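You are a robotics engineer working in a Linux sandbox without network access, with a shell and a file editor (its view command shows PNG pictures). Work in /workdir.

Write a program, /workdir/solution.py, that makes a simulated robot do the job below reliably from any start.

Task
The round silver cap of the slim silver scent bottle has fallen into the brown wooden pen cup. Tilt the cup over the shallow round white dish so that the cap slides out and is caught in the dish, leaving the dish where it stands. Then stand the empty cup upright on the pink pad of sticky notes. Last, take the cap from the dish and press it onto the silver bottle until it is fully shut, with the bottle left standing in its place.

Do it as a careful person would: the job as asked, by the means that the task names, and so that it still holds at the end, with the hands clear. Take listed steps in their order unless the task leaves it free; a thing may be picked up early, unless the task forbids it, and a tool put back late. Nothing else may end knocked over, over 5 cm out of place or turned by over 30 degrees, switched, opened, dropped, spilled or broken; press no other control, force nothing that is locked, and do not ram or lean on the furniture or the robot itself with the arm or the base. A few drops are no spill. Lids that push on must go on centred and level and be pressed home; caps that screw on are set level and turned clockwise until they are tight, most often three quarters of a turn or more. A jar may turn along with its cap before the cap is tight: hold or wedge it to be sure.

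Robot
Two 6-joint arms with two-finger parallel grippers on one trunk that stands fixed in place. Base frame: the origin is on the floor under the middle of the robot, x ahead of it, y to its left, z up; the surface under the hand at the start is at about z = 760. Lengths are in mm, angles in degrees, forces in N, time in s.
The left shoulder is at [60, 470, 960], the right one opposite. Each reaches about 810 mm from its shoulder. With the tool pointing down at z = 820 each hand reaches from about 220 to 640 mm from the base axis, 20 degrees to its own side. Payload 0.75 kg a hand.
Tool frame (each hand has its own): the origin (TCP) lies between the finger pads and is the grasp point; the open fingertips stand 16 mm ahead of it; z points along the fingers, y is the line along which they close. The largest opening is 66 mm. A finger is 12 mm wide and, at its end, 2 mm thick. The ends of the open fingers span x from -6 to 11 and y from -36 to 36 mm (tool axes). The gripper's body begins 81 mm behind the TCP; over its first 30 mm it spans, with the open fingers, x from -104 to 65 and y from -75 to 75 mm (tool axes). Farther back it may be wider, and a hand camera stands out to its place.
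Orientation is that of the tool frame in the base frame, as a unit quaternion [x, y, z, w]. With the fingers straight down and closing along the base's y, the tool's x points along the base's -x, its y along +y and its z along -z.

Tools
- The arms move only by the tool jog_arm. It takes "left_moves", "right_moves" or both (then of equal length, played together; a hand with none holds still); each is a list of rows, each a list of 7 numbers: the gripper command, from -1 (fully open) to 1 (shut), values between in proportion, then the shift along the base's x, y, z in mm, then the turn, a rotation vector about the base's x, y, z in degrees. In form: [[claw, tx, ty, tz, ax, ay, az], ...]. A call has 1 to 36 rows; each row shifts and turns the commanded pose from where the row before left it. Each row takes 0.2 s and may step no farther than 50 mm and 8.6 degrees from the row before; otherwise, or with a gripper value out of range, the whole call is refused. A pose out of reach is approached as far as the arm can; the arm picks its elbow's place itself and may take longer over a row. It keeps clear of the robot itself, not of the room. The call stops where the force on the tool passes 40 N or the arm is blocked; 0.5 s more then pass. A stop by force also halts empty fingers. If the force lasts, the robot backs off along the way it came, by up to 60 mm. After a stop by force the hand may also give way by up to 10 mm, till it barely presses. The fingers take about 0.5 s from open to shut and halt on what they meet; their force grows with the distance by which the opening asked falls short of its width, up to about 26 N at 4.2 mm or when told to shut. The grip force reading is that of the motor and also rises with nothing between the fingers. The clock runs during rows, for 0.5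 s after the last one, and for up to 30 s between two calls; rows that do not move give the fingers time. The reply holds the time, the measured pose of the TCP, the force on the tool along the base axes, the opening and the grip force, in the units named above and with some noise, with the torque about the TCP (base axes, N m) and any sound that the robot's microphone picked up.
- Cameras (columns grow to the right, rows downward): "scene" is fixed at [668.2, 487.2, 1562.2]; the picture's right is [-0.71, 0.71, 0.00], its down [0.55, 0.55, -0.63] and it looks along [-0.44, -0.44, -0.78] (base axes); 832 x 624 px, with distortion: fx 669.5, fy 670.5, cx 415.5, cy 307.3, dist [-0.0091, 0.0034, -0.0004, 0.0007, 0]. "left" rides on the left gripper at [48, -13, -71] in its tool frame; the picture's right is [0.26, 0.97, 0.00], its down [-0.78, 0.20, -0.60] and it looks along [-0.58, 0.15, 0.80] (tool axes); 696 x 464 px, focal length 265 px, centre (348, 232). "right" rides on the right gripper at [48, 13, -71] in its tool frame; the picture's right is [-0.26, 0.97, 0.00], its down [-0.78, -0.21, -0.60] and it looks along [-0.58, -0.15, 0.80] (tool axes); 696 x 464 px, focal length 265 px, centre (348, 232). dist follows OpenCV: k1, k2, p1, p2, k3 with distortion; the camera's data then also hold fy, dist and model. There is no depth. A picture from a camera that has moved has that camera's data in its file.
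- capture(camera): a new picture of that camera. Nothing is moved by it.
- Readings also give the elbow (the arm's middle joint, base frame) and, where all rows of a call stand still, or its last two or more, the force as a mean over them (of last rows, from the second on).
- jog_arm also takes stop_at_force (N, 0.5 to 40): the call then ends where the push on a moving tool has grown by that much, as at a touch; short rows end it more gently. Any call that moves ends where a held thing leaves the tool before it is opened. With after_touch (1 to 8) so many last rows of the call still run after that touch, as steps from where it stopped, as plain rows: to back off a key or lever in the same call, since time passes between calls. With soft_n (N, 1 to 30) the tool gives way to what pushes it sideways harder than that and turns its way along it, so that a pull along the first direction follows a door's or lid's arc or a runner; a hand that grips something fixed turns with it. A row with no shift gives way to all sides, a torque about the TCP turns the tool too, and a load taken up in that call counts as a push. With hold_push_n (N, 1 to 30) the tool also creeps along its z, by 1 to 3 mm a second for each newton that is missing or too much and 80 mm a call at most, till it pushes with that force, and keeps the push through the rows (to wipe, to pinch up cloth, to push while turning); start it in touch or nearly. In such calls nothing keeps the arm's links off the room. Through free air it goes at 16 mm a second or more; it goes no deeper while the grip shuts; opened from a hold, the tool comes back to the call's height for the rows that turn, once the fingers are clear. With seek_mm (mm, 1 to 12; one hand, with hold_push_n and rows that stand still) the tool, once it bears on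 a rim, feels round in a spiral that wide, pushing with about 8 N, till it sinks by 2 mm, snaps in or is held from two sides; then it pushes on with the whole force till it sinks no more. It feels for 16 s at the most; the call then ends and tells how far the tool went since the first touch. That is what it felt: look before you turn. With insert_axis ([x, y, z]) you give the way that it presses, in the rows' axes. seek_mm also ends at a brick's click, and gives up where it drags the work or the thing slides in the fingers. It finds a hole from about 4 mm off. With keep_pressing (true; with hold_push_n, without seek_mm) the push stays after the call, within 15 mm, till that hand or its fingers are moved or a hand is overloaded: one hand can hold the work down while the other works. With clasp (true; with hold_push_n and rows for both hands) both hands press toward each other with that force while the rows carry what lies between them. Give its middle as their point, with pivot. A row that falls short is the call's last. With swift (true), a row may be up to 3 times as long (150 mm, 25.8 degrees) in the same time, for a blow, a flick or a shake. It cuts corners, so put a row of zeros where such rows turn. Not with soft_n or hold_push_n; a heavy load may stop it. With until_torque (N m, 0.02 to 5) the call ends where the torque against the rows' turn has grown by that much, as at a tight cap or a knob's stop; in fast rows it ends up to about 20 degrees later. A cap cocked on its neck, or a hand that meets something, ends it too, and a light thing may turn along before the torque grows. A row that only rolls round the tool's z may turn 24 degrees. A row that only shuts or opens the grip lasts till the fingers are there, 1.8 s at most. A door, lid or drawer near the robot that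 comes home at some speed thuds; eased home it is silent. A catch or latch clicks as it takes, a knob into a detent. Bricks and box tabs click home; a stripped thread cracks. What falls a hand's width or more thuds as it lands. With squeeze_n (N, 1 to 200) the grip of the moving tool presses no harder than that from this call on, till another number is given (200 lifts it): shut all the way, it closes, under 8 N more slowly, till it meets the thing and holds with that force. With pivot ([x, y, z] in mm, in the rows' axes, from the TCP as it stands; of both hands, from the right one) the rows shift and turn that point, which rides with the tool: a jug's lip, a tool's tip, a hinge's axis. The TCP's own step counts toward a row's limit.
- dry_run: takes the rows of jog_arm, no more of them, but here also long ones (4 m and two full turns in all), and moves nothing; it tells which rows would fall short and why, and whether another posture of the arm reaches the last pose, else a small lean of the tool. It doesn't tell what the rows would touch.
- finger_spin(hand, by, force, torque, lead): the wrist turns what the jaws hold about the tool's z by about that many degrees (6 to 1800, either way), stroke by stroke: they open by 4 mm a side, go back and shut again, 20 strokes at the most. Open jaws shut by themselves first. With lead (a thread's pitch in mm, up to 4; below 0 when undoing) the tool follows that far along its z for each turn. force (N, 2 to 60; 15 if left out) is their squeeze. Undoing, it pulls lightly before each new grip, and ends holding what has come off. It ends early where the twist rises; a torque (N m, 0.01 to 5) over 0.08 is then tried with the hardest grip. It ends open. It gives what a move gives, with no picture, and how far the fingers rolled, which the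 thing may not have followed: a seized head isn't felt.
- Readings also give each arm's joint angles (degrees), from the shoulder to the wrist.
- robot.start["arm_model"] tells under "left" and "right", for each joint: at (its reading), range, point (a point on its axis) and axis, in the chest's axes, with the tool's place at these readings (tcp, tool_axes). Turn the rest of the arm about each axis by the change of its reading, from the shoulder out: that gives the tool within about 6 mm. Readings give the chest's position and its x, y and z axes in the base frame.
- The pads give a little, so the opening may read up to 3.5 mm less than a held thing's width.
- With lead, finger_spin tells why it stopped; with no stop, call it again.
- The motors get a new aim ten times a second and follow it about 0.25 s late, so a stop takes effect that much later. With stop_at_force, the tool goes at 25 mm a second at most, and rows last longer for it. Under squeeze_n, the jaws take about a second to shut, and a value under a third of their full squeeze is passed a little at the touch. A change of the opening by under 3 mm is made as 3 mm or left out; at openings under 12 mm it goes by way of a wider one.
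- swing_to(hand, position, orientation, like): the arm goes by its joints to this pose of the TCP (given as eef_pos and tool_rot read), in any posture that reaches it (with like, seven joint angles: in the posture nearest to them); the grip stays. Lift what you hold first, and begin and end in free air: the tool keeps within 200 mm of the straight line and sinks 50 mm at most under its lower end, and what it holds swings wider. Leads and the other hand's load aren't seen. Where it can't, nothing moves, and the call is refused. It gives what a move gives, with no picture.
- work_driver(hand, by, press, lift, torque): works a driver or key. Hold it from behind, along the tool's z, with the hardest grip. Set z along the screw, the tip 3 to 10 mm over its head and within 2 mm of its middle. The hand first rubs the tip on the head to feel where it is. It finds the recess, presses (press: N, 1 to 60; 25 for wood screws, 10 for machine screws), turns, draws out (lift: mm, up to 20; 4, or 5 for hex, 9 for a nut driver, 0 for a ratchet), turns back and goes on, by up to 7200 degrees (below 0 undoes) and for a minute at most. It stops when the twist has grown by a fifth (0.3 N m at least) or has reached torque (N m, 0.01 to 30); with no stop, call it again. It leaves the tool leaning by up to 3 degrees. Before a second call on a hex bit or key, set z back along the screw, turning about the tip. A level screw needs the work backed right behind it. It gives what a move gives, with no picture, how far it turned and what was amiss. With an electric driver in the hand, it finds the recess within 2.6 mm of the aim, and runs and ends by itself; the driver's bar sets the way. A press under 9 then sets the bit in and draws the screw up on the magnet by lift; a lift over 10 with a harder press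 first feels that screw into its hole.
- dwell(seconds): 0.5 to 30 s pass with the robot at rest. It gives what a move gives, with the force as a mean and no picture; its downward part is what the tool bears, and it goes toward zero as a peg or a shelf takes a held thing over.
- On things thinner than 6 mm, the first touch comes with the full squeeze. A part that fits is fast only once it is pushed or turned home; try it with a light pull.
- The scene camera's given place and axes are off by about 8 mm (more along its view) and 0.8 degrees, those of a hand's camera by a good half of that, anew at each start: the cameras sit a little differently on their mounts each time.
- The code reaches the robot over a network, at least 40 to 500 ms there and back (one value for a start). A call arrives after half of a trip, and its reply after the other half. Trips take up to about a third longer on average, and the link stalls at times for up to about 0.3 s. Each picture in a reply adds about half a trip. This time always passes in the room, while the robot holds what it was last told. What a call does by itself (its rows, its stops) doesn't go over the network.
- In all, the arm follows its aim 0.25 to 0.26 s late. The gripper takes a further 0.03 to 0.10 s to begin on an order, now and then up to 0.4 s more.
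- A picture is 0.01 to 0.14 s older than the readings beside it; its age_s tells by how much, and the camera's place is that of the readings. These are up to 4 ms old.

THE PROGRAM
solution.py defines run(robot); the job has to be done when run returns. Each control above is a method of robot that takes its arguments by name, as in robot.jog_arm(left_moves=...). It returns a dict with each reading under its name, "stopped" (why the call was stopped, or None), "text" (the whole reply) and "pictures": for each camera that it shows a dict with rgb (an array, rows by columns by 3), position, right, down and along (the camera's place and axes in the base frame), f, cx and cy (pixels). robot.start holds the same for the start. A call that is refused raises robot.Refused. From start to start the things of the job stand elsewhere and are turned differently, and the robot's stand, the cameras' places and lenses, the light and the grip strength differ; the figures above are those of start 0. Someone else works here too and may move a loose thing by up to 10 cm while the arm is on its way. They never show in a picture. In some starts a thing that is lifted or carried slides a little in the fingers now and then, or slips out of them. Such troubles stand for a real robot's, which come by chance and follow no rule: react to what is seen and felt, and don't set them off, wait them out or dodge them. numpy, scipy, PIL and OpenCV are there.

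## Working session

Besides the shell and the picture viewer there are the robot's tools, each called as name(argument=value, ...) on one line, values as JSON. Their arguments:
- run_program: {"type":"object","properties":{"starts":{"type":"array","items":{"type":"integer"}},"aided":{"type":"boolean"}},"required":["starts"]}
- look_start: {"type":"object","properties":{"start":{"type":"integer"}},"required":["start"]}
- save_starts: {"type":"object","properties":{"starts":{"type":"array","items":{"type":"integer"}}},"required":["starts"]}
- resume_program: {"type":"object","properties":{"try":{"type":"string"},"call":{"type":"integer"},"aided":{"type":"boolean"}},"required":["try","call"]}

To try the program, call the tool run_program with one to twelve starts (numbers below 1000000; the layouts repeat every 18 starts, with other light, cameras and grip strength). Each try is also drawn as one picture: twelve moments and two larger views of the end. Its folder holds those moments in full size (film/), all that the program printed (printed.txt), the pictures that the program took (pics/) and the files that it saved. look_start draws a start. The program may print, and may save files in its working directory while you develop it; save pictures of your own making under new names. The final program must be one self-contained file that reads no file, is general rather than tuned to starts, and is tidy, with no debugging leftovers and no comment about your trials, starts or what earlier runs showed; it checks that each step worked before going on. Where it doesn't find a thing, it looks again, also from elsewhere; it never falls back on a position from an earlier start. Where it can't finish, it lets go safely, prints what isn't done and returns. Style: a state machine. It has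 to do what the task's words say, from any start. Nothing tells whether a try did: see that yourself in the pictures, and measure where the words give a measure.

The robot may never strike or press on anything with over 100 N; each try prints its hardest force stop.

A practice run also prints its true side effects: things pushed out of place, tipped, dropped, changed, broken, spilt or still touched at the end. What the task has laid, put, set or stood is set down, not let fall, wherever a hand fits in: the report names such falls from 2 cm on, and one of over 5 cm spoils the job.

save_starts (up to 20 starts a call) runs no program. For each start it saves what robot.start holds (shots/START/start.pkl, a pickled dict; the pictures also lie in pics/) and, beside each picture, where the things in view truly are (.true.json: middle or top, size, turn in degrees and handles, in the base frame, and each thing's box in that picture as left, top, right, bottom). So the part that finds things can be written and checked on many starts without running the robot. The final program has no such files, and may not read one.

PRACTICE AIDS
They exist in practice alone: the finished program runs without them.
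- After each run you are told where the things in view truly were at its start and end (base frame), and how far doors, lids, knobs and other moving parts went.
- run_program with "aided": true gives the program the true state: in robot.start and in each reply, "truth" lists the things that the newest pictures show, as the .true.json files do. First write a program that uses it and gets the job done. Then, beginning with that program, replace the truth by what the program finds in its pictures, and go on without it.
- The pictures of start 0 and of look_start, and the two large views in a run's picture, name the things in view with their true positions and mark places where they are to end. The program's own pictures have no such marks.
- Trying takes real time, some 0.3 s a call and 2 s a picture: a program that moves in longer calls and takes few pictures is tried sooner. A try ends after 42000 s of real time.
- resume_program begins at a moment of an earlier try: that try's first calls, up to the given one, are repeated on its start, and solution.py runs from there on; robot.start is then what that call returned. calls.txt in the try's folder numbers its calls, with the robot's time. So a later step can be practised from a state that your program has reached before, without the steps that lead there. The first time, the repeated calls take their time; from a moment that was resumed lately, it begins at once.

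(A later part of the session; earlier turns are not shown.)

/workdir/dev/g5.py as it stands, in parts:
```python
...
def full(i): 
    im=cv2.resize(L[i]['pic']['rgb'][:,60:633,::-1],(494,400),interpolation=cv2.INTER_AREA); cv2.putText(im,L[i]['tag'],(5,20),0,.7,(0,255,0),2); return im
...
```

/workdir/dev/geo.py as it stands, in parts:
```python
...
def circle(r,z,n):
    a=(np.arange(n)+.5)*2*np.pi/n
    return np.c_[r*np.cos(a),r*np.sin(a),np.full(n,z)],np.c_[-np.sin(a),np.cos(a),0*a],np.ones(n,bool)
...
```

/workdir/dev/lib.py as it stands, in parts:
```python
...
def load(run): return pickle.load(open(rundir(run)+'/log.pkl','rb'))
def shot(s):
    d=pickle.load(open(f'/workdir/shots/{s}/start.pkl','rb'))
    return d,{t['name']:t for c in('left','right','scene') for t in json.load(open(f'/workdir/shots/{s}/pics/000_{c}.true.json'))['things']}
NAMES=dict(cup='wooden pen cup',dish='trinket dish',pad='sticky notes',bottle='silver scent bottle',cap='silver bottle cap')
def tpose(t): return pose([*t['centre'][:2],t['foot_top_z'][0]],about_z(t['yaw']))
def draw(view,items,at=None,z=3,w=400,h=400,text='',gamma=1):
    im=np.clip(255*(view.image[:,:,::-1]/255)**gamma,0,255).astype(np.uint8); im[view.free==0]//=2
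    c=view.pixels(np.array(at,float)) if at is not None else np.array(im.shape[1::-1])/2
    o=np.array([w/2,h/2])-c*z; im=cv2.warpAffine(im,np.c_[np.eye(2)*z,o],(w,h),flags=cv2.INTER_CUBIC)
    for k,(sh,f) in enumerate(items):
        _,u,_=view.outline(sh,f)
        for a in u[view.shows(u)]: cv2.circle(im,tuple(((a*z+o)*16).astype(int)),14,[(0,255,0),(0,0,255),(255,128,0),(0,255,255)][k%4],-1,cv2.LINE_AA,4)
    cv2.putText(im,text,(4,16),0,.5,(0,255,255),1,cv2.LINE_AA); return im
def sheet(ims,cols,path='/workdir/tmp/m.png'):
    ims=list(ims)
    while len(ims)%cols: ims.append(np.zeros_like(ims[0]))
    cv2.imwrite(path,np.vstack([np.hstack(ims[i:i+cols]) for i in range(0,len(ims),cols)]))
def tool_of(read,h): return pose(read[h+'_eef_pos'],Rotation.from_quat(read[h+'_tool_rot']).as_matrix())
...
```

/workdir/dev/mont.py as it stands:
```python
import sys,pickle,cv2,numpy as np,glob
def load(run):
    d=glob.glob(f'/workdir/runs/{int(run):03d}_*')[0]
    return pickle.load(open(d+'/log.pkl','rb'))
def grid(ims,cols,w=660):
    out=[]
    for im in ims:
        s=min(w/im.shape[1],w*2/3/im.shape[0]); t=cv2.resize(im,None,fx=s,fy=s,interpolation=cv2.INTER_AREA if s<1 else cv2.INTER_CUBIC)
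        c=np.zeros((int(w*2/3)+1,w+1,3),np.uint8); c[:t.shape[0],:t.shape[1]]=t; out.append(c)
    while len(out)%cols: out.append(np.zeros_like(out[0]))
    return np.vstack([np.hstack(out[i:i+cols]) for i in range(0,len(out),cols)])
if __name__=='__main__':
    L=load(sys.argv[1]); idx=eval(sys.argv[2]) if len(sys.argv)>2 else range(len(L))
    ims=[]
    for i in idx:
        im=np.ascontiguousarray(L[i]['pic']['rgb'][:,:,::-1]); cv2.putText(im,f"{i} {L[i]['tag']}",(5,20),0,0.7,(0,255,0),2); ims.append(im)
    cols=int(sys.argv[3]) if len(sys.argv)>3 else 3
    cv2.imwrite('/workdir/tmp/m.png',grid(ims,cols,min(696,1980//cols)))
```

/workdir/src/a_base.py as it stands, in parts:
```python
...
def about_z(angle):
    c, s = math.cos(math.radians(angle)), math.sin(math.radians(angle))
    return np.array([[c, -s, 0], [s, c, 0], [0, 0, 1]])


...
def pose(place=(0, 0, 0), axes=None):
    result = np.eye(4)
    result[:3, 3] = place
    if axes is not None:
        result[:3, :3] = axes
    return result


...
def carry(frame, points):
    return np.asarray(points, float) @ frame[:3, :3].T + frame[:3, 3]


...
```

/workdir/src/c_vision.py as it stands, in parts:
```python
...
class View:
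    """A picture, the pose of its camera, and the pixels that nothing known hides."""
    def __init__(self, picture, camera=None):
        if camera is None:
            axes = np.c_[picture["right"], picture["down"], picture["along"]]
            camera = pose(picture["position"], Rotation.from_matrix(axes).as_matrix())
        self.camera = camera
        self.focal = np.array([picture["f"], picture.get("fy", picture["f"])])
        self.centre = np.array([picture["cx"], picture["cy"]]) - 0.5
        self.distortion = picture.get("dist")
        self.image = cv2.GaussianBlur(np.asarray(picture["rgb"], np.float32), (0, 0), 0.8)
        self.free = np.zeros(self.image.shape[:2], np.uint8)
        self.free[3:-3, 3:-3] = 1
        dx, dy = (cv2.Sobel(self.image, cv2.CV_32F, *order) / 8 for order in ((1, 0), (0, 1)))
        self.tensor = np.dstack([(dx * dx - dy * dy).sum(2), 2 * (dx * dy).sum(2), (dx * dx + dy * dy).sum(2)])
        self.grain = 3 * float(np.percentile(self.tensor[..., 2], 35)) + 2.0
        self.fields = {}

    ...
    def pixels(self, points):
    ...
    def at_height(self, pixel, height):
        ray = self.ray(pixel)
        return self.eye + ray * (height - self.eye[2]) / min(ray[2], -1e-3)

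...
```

```bash
cd /workdir && cat > dev/t3.py <<'E'
import pickle,numpy as np,cv2
np.set_printoptions(suppress=True,linewidth=220,precision=2)
O=pickle.load(open('/workdir/runs/009_start0/steps.pkl','rb'))
prev=None
for h,tag,qc,qm,qr,t,F in O[:56]:
    if prev is not None: print(tag[:2],'dc',' '.join(f'{v:5.2f}' for v in qc-prev[0]),'| dm',' '.join(f'{v:5.2f}' for v in qm-prev[1]),'| c-m',' '.join(f'{v:5.2f}' for v in qc-qm),'| r-m',(qr-qm).round(1))
    prev=(qc,qm)
# plot c-m versus dm
W=np.full((600,1800,3),255,np.uint8)
for i in range(1,len(O)):
    if O[i][1]!='step': continue
    dm=O[i][3]-O[i-1][3]; e=O[i][2]-O[i][3]; g=i//28
    for j in range(6):
        cx,cy=150+300*j,150+300*(g//3); cv2.line(W,(cx-140,cy),(cx+140,cy),(200,200,200)); cv2.line(W,(cx,cy-140),(cx,cy+140),(200,200,200))
        cv2.circle(W,(int(cx+np.clip(dm[j],-2.3,2.3)*60),int(cy-e[j]*70)),3,[(0,0,255),(0,160,0),(255,0,0)][g%3],-1)
cv2.imwrite('/workdir/tmp/m.png',W)
E
python3 dev/t3.py
```

```text
st dc  0.35  1.07  0.43 -2.61  1.81  0.89 | dm  0.09  0.95 -0.06 -2.33  1.37  0.44 | c-m  0.52  0.60 -0.37 -0.70  0.22  0.67 | r-m [ 0.   0.1 -0.1  0.1 -0.  -0.1]
st dc -0.27  0.29  0.18  0.15  0.01  0.27 | dm  0.03  0.24  0.10 -0.11  0.06  0.27 | c-m  0.22  0.66 -0.29 -0.44  0.17  0.67 | r-m [-0.   0.1 -0.1  0.   0.  -0.1]
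st dc -0.37 -0.08 -0.24  0.30  0.02 -0.15 | dm -0.15  0.01 -0.01 -0.01  0.00 -0.04 | c-m  0.00  0.57 -0.52 -0.13  0.19  0.57 | r-m [ 0.   0.1 -0.1  0.1  0.  -0. ]
st dc -0.49 -1.61 -0.36  1.61  0.74  0.99 | dm -0.64 -0.04  0.08  1.83  0.37  0.79 | c-m  0.16 -1.00 -0.95 -0.35  0.56  0.77 | r-m [-0.   0.2 -0.2  0.   0.1 -0.1]
st dc -1.36 -0.94 -0.09 -0.21  0.11  0.11 | dm -1.35 -0.20 -0.16  0.08  0.32  0.34 | c-m  0.15 -1.74 -0.88 -0.64  0.34  0.54 | r-m [ 0.   0.1 -0.   0.  -0.1 -0.1]
st dc  1.06 -0.56 -0.19  1.02  0.32  0.33 | dm  0.85 -0.54 -0.18  0.52  0.33  0.42 | c-m  0.36 -1.76 -0.89 -0.14  0.33  0.45 | r-m [-0.   0.  -0.  -0.  -0.1  0. ]
st dc  0.56 -0.31  0.48 -0.04 -5.47 -3.82 | dm  0.57 -0.41  0.12  0.21 -5.02 -3.22 | c-m  0.36 -1.65 -0.53 -0.39 -0.12 -0.15 | r-m [ 0.   0.1 -0.1 -0.   0.1 -0.1]
st dc -0.04 -0.47 -0.05  0.05  0.02 -0.25 | dm  0.02 -0.43 -0.01 -0.04 -0.14 -0.23 | c-m  0.30 -1.69 -0.57 -0.30  0.04 -0.17 | r-m [-0.   0.1 -0.1  0.  -0.  -0. ]
dw dc  0.00  0.00  0.00  0.00  0.00  0.00 | dm -0.04 -0.11  0.08  0.08 -0.11 -0.05 | c-m  0.34 -1.58 -0.65 -0.39  0.14 -0.12 | r-m [ 0.   0.2 -0.2 -0.1  0.1 -0.1]
st dc  0.30  0.45  0.16 -0.41  0.37 -0.25 | dm  0.19  0.02  0.09 -0.07  0.02 -0.42 | c-m  0.45 -1.16 -0.58 -0.72  0.49  0.05 | r-m [ 0.   0.1 -0.1  0.   0.  -0.1]
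st dc  1.13  0.78  0.86  0.10 -0.43  1.24 | dm  1.02  0.02  0.73  0.02 -0.17  0.54 | c-m  0.56 -0.41 -0.44 -0.63  0.23  0.74 | r-m [ 0.   0.1 -0.1 -0.1  0.1 -0.1]
st dc  0.03  0.14 -0.49 -0.55  0.10 -0.23 | dm  0.12  0.04 -0.05 -0.23  0.07  0.16 | c-m  0.47 -0.31 -0.89 -0.96  0.26  0.35 | r-m [-0.   0.1 -0.1  0.   0.  -0.2]
st dc  0.12  0.38 -0.82  0.13  0.61 -0.15 | dm  0.17 -0.04 -0.47 -0.07  0.29 -0.07 | c-m  0.42  0.11 -1.24 -0.76  0.58  0.27 | r-m [ 0.   0.1 -0.1 -0.1  0.  -0.1]
st dc -1.83  1.86  0.46  2.26  1.09 -1.95 | dm -1.53  1.13  0.01  1.82  0.90 -1.85 | c-m  0.12  0.84 -0.80 -0.32  0.77  0.16 | r-m [ 0.1  0.2 -0.1 -0.1  0.  -0.1]
st dc -0.06 -0.22  0.39  0.10 -0.82 -0.60 | dm -0.08  0.21 -0.10  0.14 -0.01 -0.72 | c-m  0.14  0.41 -0.31 -0.37 -0.03  0.29 | r-m [ 0.   0.1 -0.  -0.1 -0.   0.1]
st dc  0.44  0.34 -0.32 -0.00  0.22  0.23 | dm  0.09 -0.01  0.03 -0.03 -0.14  0.09 | c-m  0.49  0.76 -0.66 -0.34  0.33  0.43 | r-m [ 0.   0.1 -0.1 -0.  -0.  -0. ]
st dc  1.30 -0.76 -0.52 -2.41  3.39 -1.17 | dm  1.39  0.11 -0.16 -2.08  3.08 -0.97 | c-m  0.40 -0.11 -1.02 -0.67  0.65  0.22 | r-m [ 0.1  0.1 -0.1 -0.   0.  -0. ]
dw dc  0.00  0.00  0.00  0.00  0.00  0.00 | dm  0.07 -0.00 -0.06 -0.05  0.32  0.08 | c-m  0.33 -0.11 -0.96 -0.62  0.33  0.14 | r-m [-0.   0.1 -0.   0.  -0.  -0.1]
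st dc -0.07  0.02 -0.71  0.17 -0.33  0.43 | dm  0.00 -0.02 -0.56 -0.03  0.00  0.26 | c-m  0.26 -0.07 -1.11 -0.42  0.00  0.31 | r-m [-0.   0.1 -0.1  0.  -0.   0. ]
st dc -0.06  0.33  0.61  0.19 -0.44 -0.76 | dm  0.01 -0.00  0.05  0.18 -0.69 -0.38 | c-m  0.19  0.27 -0.54 -0.41  0.25 -0.07 | r-m [-0.   0.1 -0.1 -0.   0.1 -0.1]
st dc  1.01 -0.83 -0.67  0.45 -1.73  6.53 | dm  0.71 -0.01 -0.14  0.37 -1.28  5.80 | c-m  0.48 -0.55 -1.07 -0.33 -0.20  0.66 | r-m [-0.   0.1 -0.2 -0.   0.1 -0. ]
st dc  0.02  0.01 -0.36  0.23 -0.52  0.33 | dm  0.06  0.03 -0.39  0.30 -0.58  0.52 | c-m  0.44 -0.58 -1.04 -0.39 -0.14  0.47 | r-m [-0.   0.1 -0.1 -0.  -0.1 -0. ]
st dc  0.76 -0.76 -1.23  0.31  1.27 -0.50 | dm  0.77  0.03 -1.18  0.21  0.71 -0.01 | c-m  0.43 -1.37 -1.09 -0.30  0.43 -0.02 | r-m [ 0.   0.1 -0.  -0.  -0.1 -0. ]
st dc -3.78  1.67  1.39 -1.84 -1.07 -0.47 | dm -3.48  0.02  0.37 -1.35 -0.54 -0.96 | c-m  0.13  0.28 -0.07 -0.79 -0.10  0.47 | r-m [ 0.   0.   0.  -0.1 -0.   0. ]
st dc -0.20  0.14 -0.09 -0.42 -0.16 -0.48 | dm -0.15  0.02  0.09 -0.59 -0.06  0.09 | c-m  0.07  0.40 -0.25 -0.63 -0.20 -0.09 | r-m [-0.   0.1  0.   0.  -0.1 -0.1]
st dc  0.00 -0.56 -0.55  0.73 -0.03 -0.03 | dm  0.02 -0.06  0.14  0.12 -0.47 -0.03 | c-m  0.05 -0.10 -0.93 -0.02  0.24 -0.09 | r-m [-0.1  0.2 -0.1  0.1  0.1 -0.1]
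dw dc  0.00  0.00  0.00  0.00  0.00  0.00 | dm  0.00  0.03 -0.04 -0.00  0.01  0.00 | c-m  0.05 -0.13 -0.89 -0.02  0.23 -0.09 | r-m [-0.1  0.2 -0.1  0.1 -0.  -0.1]
st dc  6.48 -2.68 23.79 -6.42 -68.73 10.76 | dm  6.01 -3.43 23.47 -2.50 -68.80  6.37 | c-m  0.52  0.62 -0.57 -3.94  0.29  4.30 | r-m [ 0.   0.2 -0.2 -0.5  0.2  0.5]
st dc  0.51 -0.55 -0.30  0.85  0.56 -2.32 | dm  0.61 -0.02 -0.04 -0.61  0.63 -0.39 | c-m  0.42  0.09 -0.82 -2.48  0.23  2.37 | r-m [ 0.   0.2 -0.2  0.1  0.1 -0.1]
st dc  0.42 -0.30 -0.53 -0.45 -0.20  0.81 | dm  0.33  0.05 -0.32  0.93 -0.18 -0.85 | c-m  0.51 -0.26 -1.03 -3.85  0.21  4.04 | r-m [ 0.1  0.2 -0.2 -0.6  0.1  0.6]
st dc -0.59  0.08 -1.07 -0.00  0.45 -0.12 | dm -0.15  0.02 -0.63 -2.03 -0.04  2.19 | c-m  0.07 -0.19 -1.47 -1.82  0.70  1.73 | r-m [ 0.   0.1 -0.1 -0.2  0.2  0.1]
st dc -0.97  1.06  2.80  0.93  3.13  2.04 | dm -0.84  0.26  2.04  0.24  2.90  2.53 | c-m -0.06  0.61 -0.71 -1.13  0.93  1.25 | r-m [-0.   0.2 -0.2  0.5  0.1 -0.6]
st dc -0.30 -0.06 -0.04  0.05 -0.02  0.09 | dm -0.48  0.01  0.22  1.59  0.04 -1.41 | c-m  0.12  0.54 -0.96 -2.67  0.88  2.74 | r-m [ 0.   0.2 -0.2 -0.2  0.   0.1]
st dc -0.84  0.41 -0.29 -0.59  0.32  0.66 | dm -0.70  0.35  0.01 -1.76  0.35  1.67 | c-m -0.01  0.60 -1.26 -1.49  0.85  1.73 | r-m [-0.   0.2 -0.2  0.1  0.1 -0.2]
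st dc  2.25 -0.44 -1.80  4.95 -2.49 -3.44 | dm  1.76  0.03 -1.52  5.78 -1.97 -4.36 | c-m  0.48  0.13 -1.54 -2.32  0.33  2.65 | r-m [-0.   0.2 -0.2 -0.2  0.1  0.2]
st dc -0.39  0.04 -0.78  0.08 -0.23  0.61 | dm  0.00 -0.01 -1.07  0.44 -0.08  0.37 | c-m  0.09  0.18 -1.25 -2.68  0.18  2.89 | r-m [-0.   0.2 -0.2  0.   0.1 -0.1]
dw dc  0.00  0.00  0.00  0.00  0.00  0.00 | dm -0.07 -0.00 -0.04  0.22  0.04 -0.26 | c-m  0.16  0.18 -1.21 -2.90  0.14  3.15 | r-m [-0.   0.2 -0.2  0.1  0.1 -0.1]
st dc  0.48 -1.36  0.02 -0.81  0.55  0.08 | dm  0.08  0.00 -0.00 -0.07  0.12 -0.49 | c-m  0.56 -1.18 -1.18 -3.64  0.58  3.73 | r-m [ 0.1  0.2 -0.2 -0.5  0.1  0.6]
st dc -0.04 -0.28  4.35 -0.98 -4.22  2.33 | dm  0.12 -0.01  3.40 -1.02 -3.37  2.06 | c-m  0.40 -1.45 -0.24 -3.60 -0.27  3.99 | r-m [-0.   0.1 -0.2  0.3  0.  -0.3]
st dc -0.34 -0.01 -0.63  0.93 -0.48 -0.15 | dm -0.18  0.04  0.08  2.39 -0.84 -1.56 | c-m  0.24 -1.50 -0.96 -5.05  0.09  5.41 | r-m [ 0.   0.1 -0.1 -0.4 -0.1  0.4]
st dc  0.25 -0.32 -0.12 -0.28 -0.07 -0.59 | dm  0.13 -0.12  0.11 -2.88 -0.53  2.28 | c-m  0.36 -1.70 -1.19 -2.46  0.55  2.54 | r-m [-0.   0.1 -0.2  0.7  0.1 -0.9]
st dc -0.90  1.45 -2.06 -4.58  2.09  1.49 | dm -0.66 -0.03 -1.80 -4.32  2.02  1.50 | c-m  0.12 -0.22 -1.44 -2.72  0.63  2.54 | r-m [ 0.1  0.1 -0.1 -0.2  0.   0.1]
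st dc -0.16 -0.07 -0.33 -0.26 -0.63  0.26 | dm -0.13  0.04 -0.70  0.71  0.15 -0.98 | c-m  0.09 -0.32 -1.08 -3.69 -0.16  3.78 | r-m [-0.   0.1 -0.1 -0.1 -0.1  0. ]
st dc -0.57 -0.37  0.18  0.20 -0.20 -1.01 | dm -0.65  0.04 -0.04 -0.71 -1.00  0.10 | c-m  0.17 -0.73 -0.85 -2.78  0.64  2.67 | r-m [-0.1  0.  -0.1  0.4  0.1 -0.5]
st dc  1.59  1.05 -1.25  1.49  0.02 -3.01 | dm  1.36 -0.06 -0.48  2.29 -0.09 -4.06 | c-m  0.40  0.37 -1.62 -3.58  0.75  3.73 | r-m [-0.   0.1 -0.1  0.3  0.1 -0.4]
dw dc  0.00  0.00  0.00  0.00  0.00  0.00 | dm  0.00  0.01 -0.04  0.55 -0.01 -0.49 | c-m  0.39  0.36 -1.58 -4.13  0.76  4.22 | r-m [-0.   0.1 -0.2  0.3  0.2 -0.3]
st dc  0.05 -0.09  0.10 -0.80  0.91 -0.30 | dm -0.01  0.02 -0.07 -1.15  0.72  0.18 | c-m  0.45  0.25 -1.41 -3.78  0.95  3.74 | r-m [-0.   0.1 -0.   0.1 -0.1 -0.2]
st dc -0.77  0.31 -0.18  0.16 -0.17 -0.03 | dm -0.48  0.02 -0.13  0.77  0.05 -0.89 | c-m  0.17  0.54 -1.46 -4.39  0.72  4.60 | r-m [-0.   0.1 -0.1 -0.4  0.1  0.3]
st dc  0.55 -1.53  2.79 -1.84 -1.07  2.74 | dm  0.33  0.02  1.89 -3.45 -0.85  4.47 | c-m  0.38 -1.01 -0.55 -2.78  0.50  2.88 | r-m [-0.1  0.1 -0.2  0.2  0.1 -0.3]
st dc  0.22 -0.11 -0.43  0.31 -0.88 -0.52 | dm  0.17  0.02  0.18  1.02 -0.73 -0.93 | c-m  0.43 -1.15 -1.17 -3.49  0.35  3.29 | r-m [-0.   0.1 -0.2  0.6  0.1 -0.7]
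st dc  0.02 -0.68  0.01 -0.03  0.45 -0.46 | dm  0.02 -0.13 -0.03  0.92 -0.11 -1.43 | c-m  0.43 -1.70 -1.12 -4.44  0.91  4.26 | r-m [-0.1  0.1 -0.1  0.3  0.1 -0.5]
st dc -1.11  2.20 -3.66  6.86  0.77 -0.64 | dm -0.68 -0.05 -3.29  5.15  0.92  0.60 | c-m -0.00  0.55 -1.49 -2.73  0.76  3.03 | r-m [ 0.   0.2 -0.2 -0.   0.1 -0. ]
st dc  0.43 -0.02 -0.89  0.31  0.43 -0.22 | dm  0.13  0.11 -0.80 -0.70  0.46  1.14 | c-m  0.30  0.43 -1.58 -1.71  0.73  1.66 | r-m [-0.   0.1 -0.1 -0.  -0.  -0. ]
st dc -0.14  0.24 -0.45  0.22  0.10 -0.34 | dm -0.06  0.19 -0.66  1.13  0.25 -1.10 | c-m  0.21  0.48 -1.38 -2.63  0.58  2.42 | r-m [ 0.1  0.1 -0.1 -0.8  0.   0.8]
dw dc  0.00  0.00  0.00  0.00  0.00  0.00 | dm  0.01  0.00 -0.03 -0.05  0.02  0.06 | c-m  0.20  0.48 -1.35 -2.57  0.55  2.37 | r-m [ 0.   0.1 -0.2 -0.7  0.   0.7]
```

View /workdir/tmp/m.png

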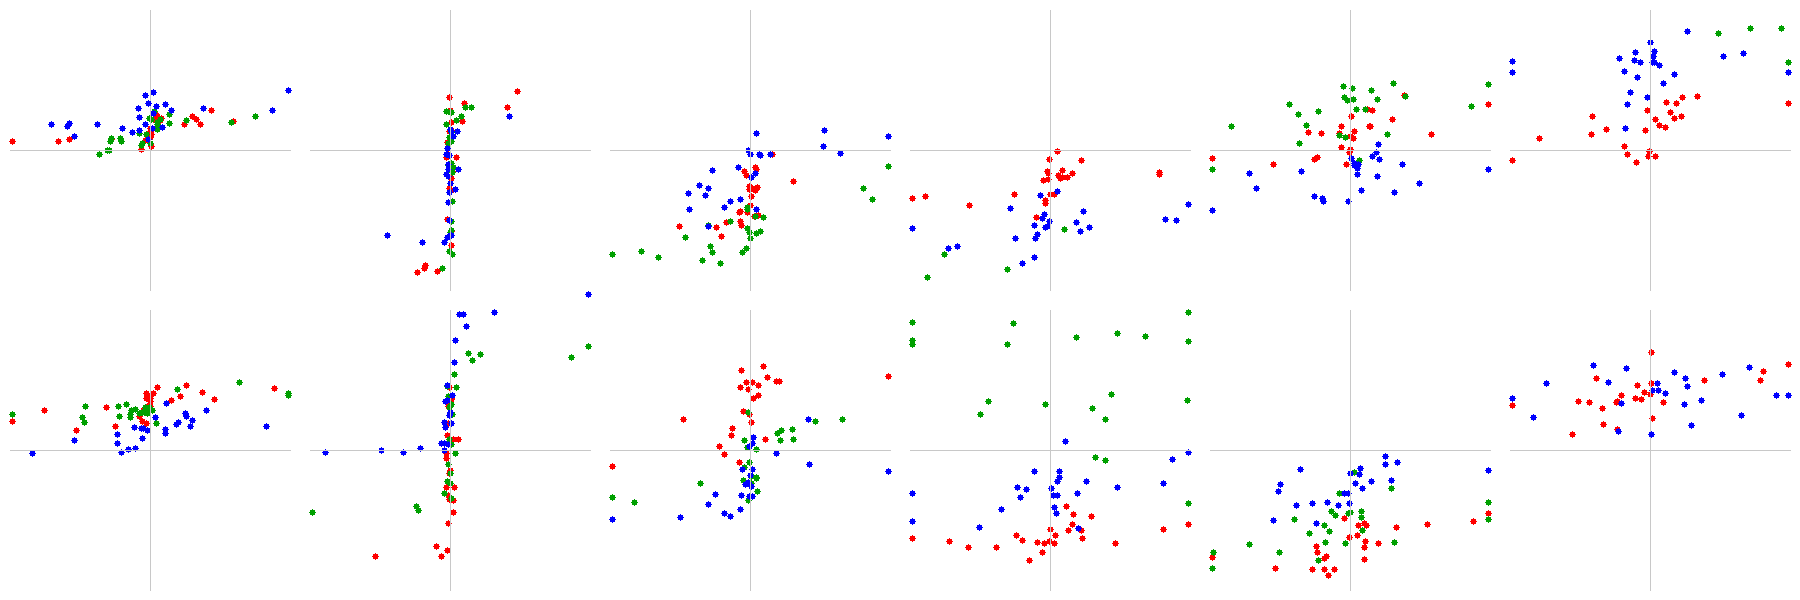

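```bash
cd /workdir && cat > dev/t4.py <<'E'
from lib import *
import itertools
BOX=[((-35,35),(-75,75),(-111,-75)),((-104,-55),(-25,25),(-130,-81)),((35,65),(-30,5),(-100,-65)),((-30,30),(-35,35),(-225,-111))]
items=[(7,10),(7,0)]+[(6,i) for i,l in enumerate(load(6)) if l['cam']=='scene' and l['tag'] in('shut','tau90','tau120','tau130','back','open')]
ims=[]; Ls={6:load(6),7:load(7)}
for r,i in items[:8]:
    l=Ls[r][i]; v=View(l['pic']); v.image=np.asarray(l['pic']['rgb'],np.float32); T=tool_of(l['read'],'left'); at=carry(T,[0,0,-90]); z=2.3
    im=draw(v,[],at,z,495,495,l['tag'],gamma=.5); o=np.array([247.5,247.5])-v.pixels(at)*z
    for b in BOX:
        C=np.array(list(itertools.product(*b)),float); U=(v.pixels(carry(T,C))*z+o).astype(int)
        for a in range(8):
            for k in(1,2,4):
                if not a&k: cv2.line(im,tuple(U[a]),tuple(U[a|k]),(0,255,0),1)
    cv2.circle(im,tuple((v.pixels(T[:3,3])*z+o).astype(int)),3,(0,0,255),-1)
    ims.append(im)
sheet(ims,4)
E
cd dev; python3 t4.py
```

```text
(no output)
```

View /workdir/tmp/m.png

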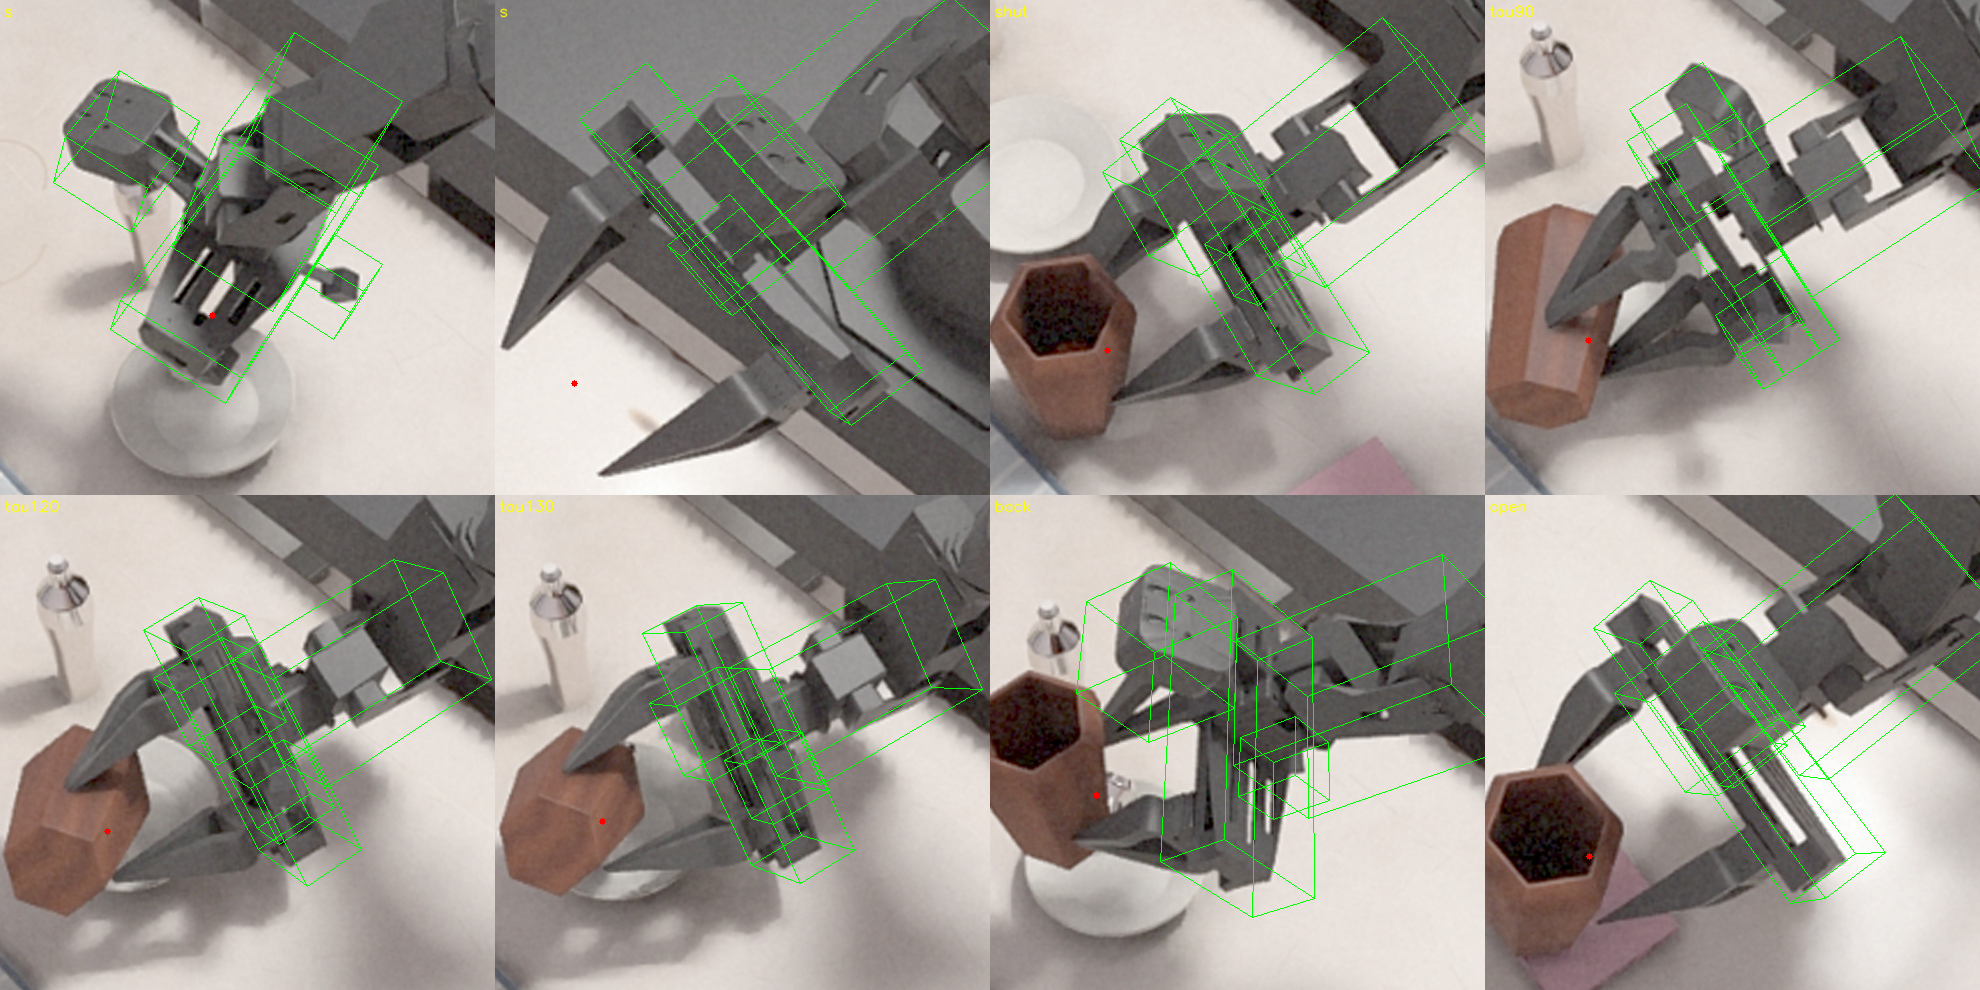

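```bash
cd /workdir && cat > dev/t5.py <<'E'
from lib import *
st,tr=shot(0); v=View(st['pictures']['scene'])
for u in [(197,92),(781,528),(358,16),(800,560)]: print(u,v.at_height(np.array(u,float),833))
ims=[]
for s in range(18):
    st,tr=shot(s); im=np.full((330,330,3),255,np.uint8); P=lambda p:(int(165-p[1]*.24),int(310-p[0]*.33*0-p[0]*.24-60))
    allt={}
    for c in('left','right','scene'):
        for t in json.load(open(f'/workdir/shots/{s}/pics/000_{c}.true.json'))['things']: allt[(t['name'],tuple(t['centre']))]=t
    for y in(470,-470): cv2.circle(im,P((60,y)),4,(0,0,0),-1); cv2.circle(im,P((60,y)),int(600*.24),(220,220,220),1)
    for t in allt.values():
        if 'size' not in t or 'foot_top_z' not in t: continue
        a,b=t['size'][0]/2,t['size'][1]/2; C=carry(pose(t['centre'],about_z(t['yaw'])),[[a,b,0],[-a,b,0],[-a,-b,0],[a,-b,0]])
        col={NAMES['cup']:(0,80,160),NAMES['dish']:(0,180,0),NAMES['pad']:(200,0,255),NAMES['bottle']:(255,0,0),NAMES['cap']:(0,0,0)}.get(t['name'])
        hgt=t['foot_top_z'][1]-760
        cv2.polylines(im,[np.array([P(c) for c in C])],True,col or ((0,0,255) if hgt>30 else (150,150,150)),2 if col else 1)
        if not col and hgt>30: cv2.putText(im,str(int(hgt)),(P(t['centre'])[0]-8,P(t['centre'])[1]+3),0,.3,(0,0,200))
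    cv2.putText(im,str(s),(5,320),0,.7,(0,0,0)); cv2.circle(im,P(st['pictures']['scene']['position']),5,(0,200,255),-1); ims.append(im[20:])
    print(s,{k:tr[n]['centre'][:2] for k,n in NAMES.items() if k!='cap'})
sheet(ims,6)
E
cd dev; python3 t5.py
```

```text
(197, 92) [ 176.59 -585.69  833.  ]
(781, 528) [188.52 579.39 833.  ]
(358, 16) [-226.9  -581.42  833.  ]
(800, 560) [207.11 609.95 833.  ]
0 {'cup': [451.0, 201.0], 'dish': [405.0, 81.0], 'pad': [421.0, 358.0], 'bottle': [357.0, -24.0]}
1 {'cup': [376.0, 305.0], 'dish': [344.0, 154.0], 'pad': [368.0, 562.0], 'bottle': [363.0, -66.0]}
2 {'cup': [422.0, 152.0], 'dish': [495.0, 41.0], 'pad': [561.0, 240.0], 'bottle': [429.0, -139.0]}
3 {'cup': [423.0, 146.0], 'dish': [466.0, -8.0], 'pad': [443.0, 295.0], 'bottle': [471.0, -178.0]}
4 {'cup': [456.0, 66.0], 'dish': [384.0, -84.0], 'pad': [361.0, 178.0], 'bottle': [524.0, -176.0]}
5 {'cup': [479.0, 24.0], 'dish': [406.0, -117.0], 'pad': [458.0, 144.0], 'bottle': [514.0, -184.0]}
6 {'cup': [398.0, 193.0], 'dish': [425.0, 26.0], 'pad': [454.0, 423.0], 'bottle': [404.0, -135.0]}
7 {'cup': [330.0, 295.0], 'dish': [375.0, 143.0], 'pad': [361.0, 501.0], 'bottle': [456.0, -53.0]}
8 {'cup': [608.0, 241.0], 'dish': [498.0, 70.0], 'pad': [496.0, 363.0], 'bottle': [436.0, -60.0]}
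9 {'cup': [355.0, 146.0], 'dish': [361.0, -25.0], 'pad': [424.0, 334.0], 'bottle': [476.0, -137.0]}
10 {'cup': [403.0, 294.0], 'dish': [530.0, 246.0], 'pad': [445.0, 408.0], 'bottle': [510.0, 53.0]}
11 {'cup': [415.0, 67.0], 'dish': [431.0, -117.0], 'pad': [544.0, 11.0], 'bottle': [429.0, -221.0]}
12 {'cup': [433.0, 176.0], 'dish': [447.0, 10.0], 'pad': [460.0, 312.0], 'bottle': [464.0, -138.0]}
13 {'cup': [418.0, 260.0], 'dish': [347.0, 86.0], 'pad': [411.0, 409.0], 'bottle': [457.0, -38.0]}
14 {'cup': [487.0, 248.0], 'dish': [471.0, 95.0], 'pad': [380.0, 324.0], 'bottle': [424.0, -116.0]}
15 {'cup': [443.0, 166.0], 'dish': [468.0, 6.0], 'pad': [396.0, 339.0], 'bottle': [404.0, -95.0]}
16 {'cup': [341.0, 176.0], 'dish': [355.0, 47.0], 'pad': [302.0, 380.0], 'bottle': [420.0, -135.0]}
17 {'cup': [397.0, 133.0], 'dish': [472.0, -9.0], 'pad': [457.0, 238.0], 'bottle': [420.0, -122.0]}
```

View /workdir/tmp/m.png

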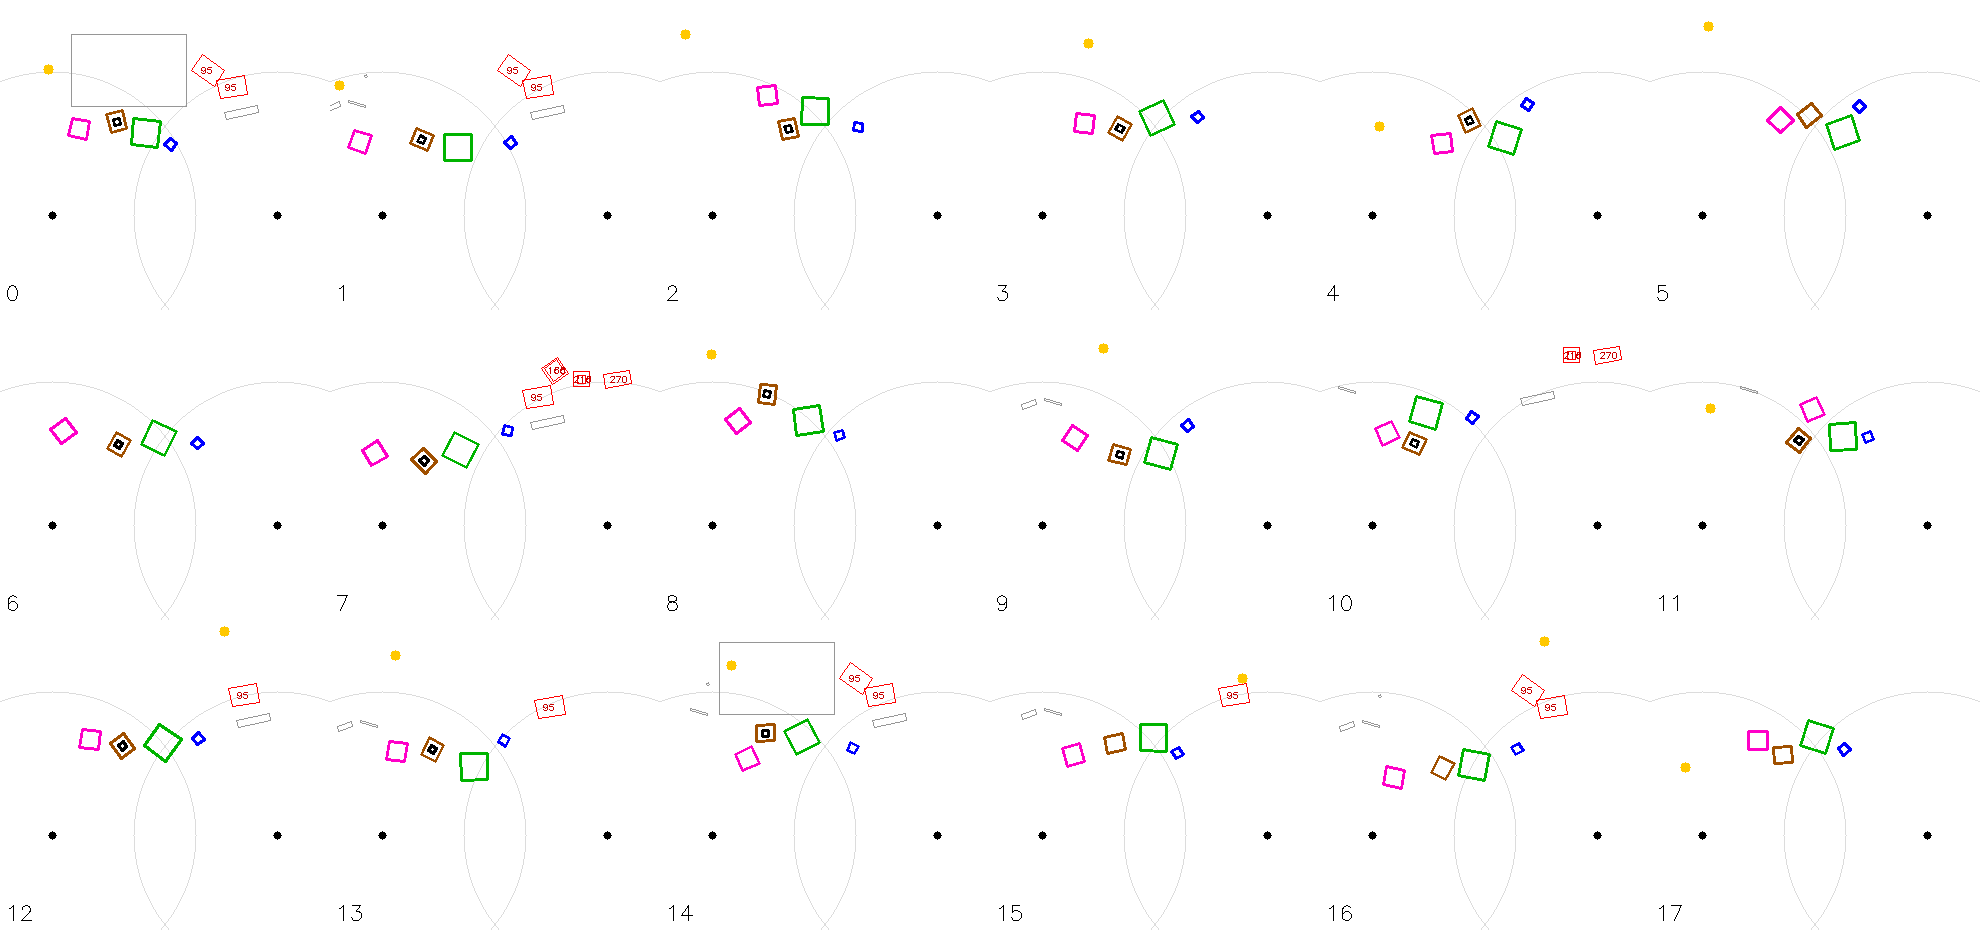

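```bash
cd /workdir && python3 - <<'E'
import pickle
L=pickle.load(open('runs/006_start0/log.pkl','rb')); print([(i,l['cam'],l['tag']) for i,l in enumerate(L)])
E
python3 dev/mont.py 6 "[0,2,4,7,10,14,18,22,24,26,38,42]" 4
```

```text
[(0, 'left', 'appr'), (1, 'left', 'appr'), (2, 'left', 'appr'), (3, 'left', 'appr'), (4, 'left', 'at'), (5, 'left', 'shut'), (6, 'scene', 'shut'), (7, 'left', 'lift'), (8, 'scene', 'lift'), (9, 'scene', 'tau90'), (10, 'left', 'tau90'), (11, 'scene', 'tau95'), (12, 'left', 'tau95'), (13, 'scene', 'tau100'), (14, 'left', 'tau100'), (15, 'scene', 'tau105'), (16, 'left', 'tau105'), (17, 'scene', 'tau110'), (18, 'left', 'tau110'), (19, 'scene', 'tau115'), (20, 'left', 'tau115'), (21, 'scene', 'tau120'), (22, 'left', 'tau120'), (23, 'scene', 'tau125'), (24, 'left', 'tau125'), (25, 'scene', 'tau130'), (26, 'left', 'tau130'), (27, 'scene', 'tau135'), (28, 'left', 'tau135'), (29, 'scene', 'tau140'), (30, 'left', 'tau140'), (31, 'scene', 'tau145'), (32, 'left', 'tau145'), (33, 'scene', 'tau150'), (34, 'left', 'tau150'), (35, 'scene', 'back'), (36, 'left', 'back'), (37, 'scene', 'overpad'), (38, 'left', 'overpad'), (39, 'scene', 'low'), (40, 'left', 'low'), (41, 'scene', 'touch'), (42, 'left', 'touch'), (43, 'scene', 'open'), (44, 'left', 'open'), (45, 'scene', 'end')]
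```

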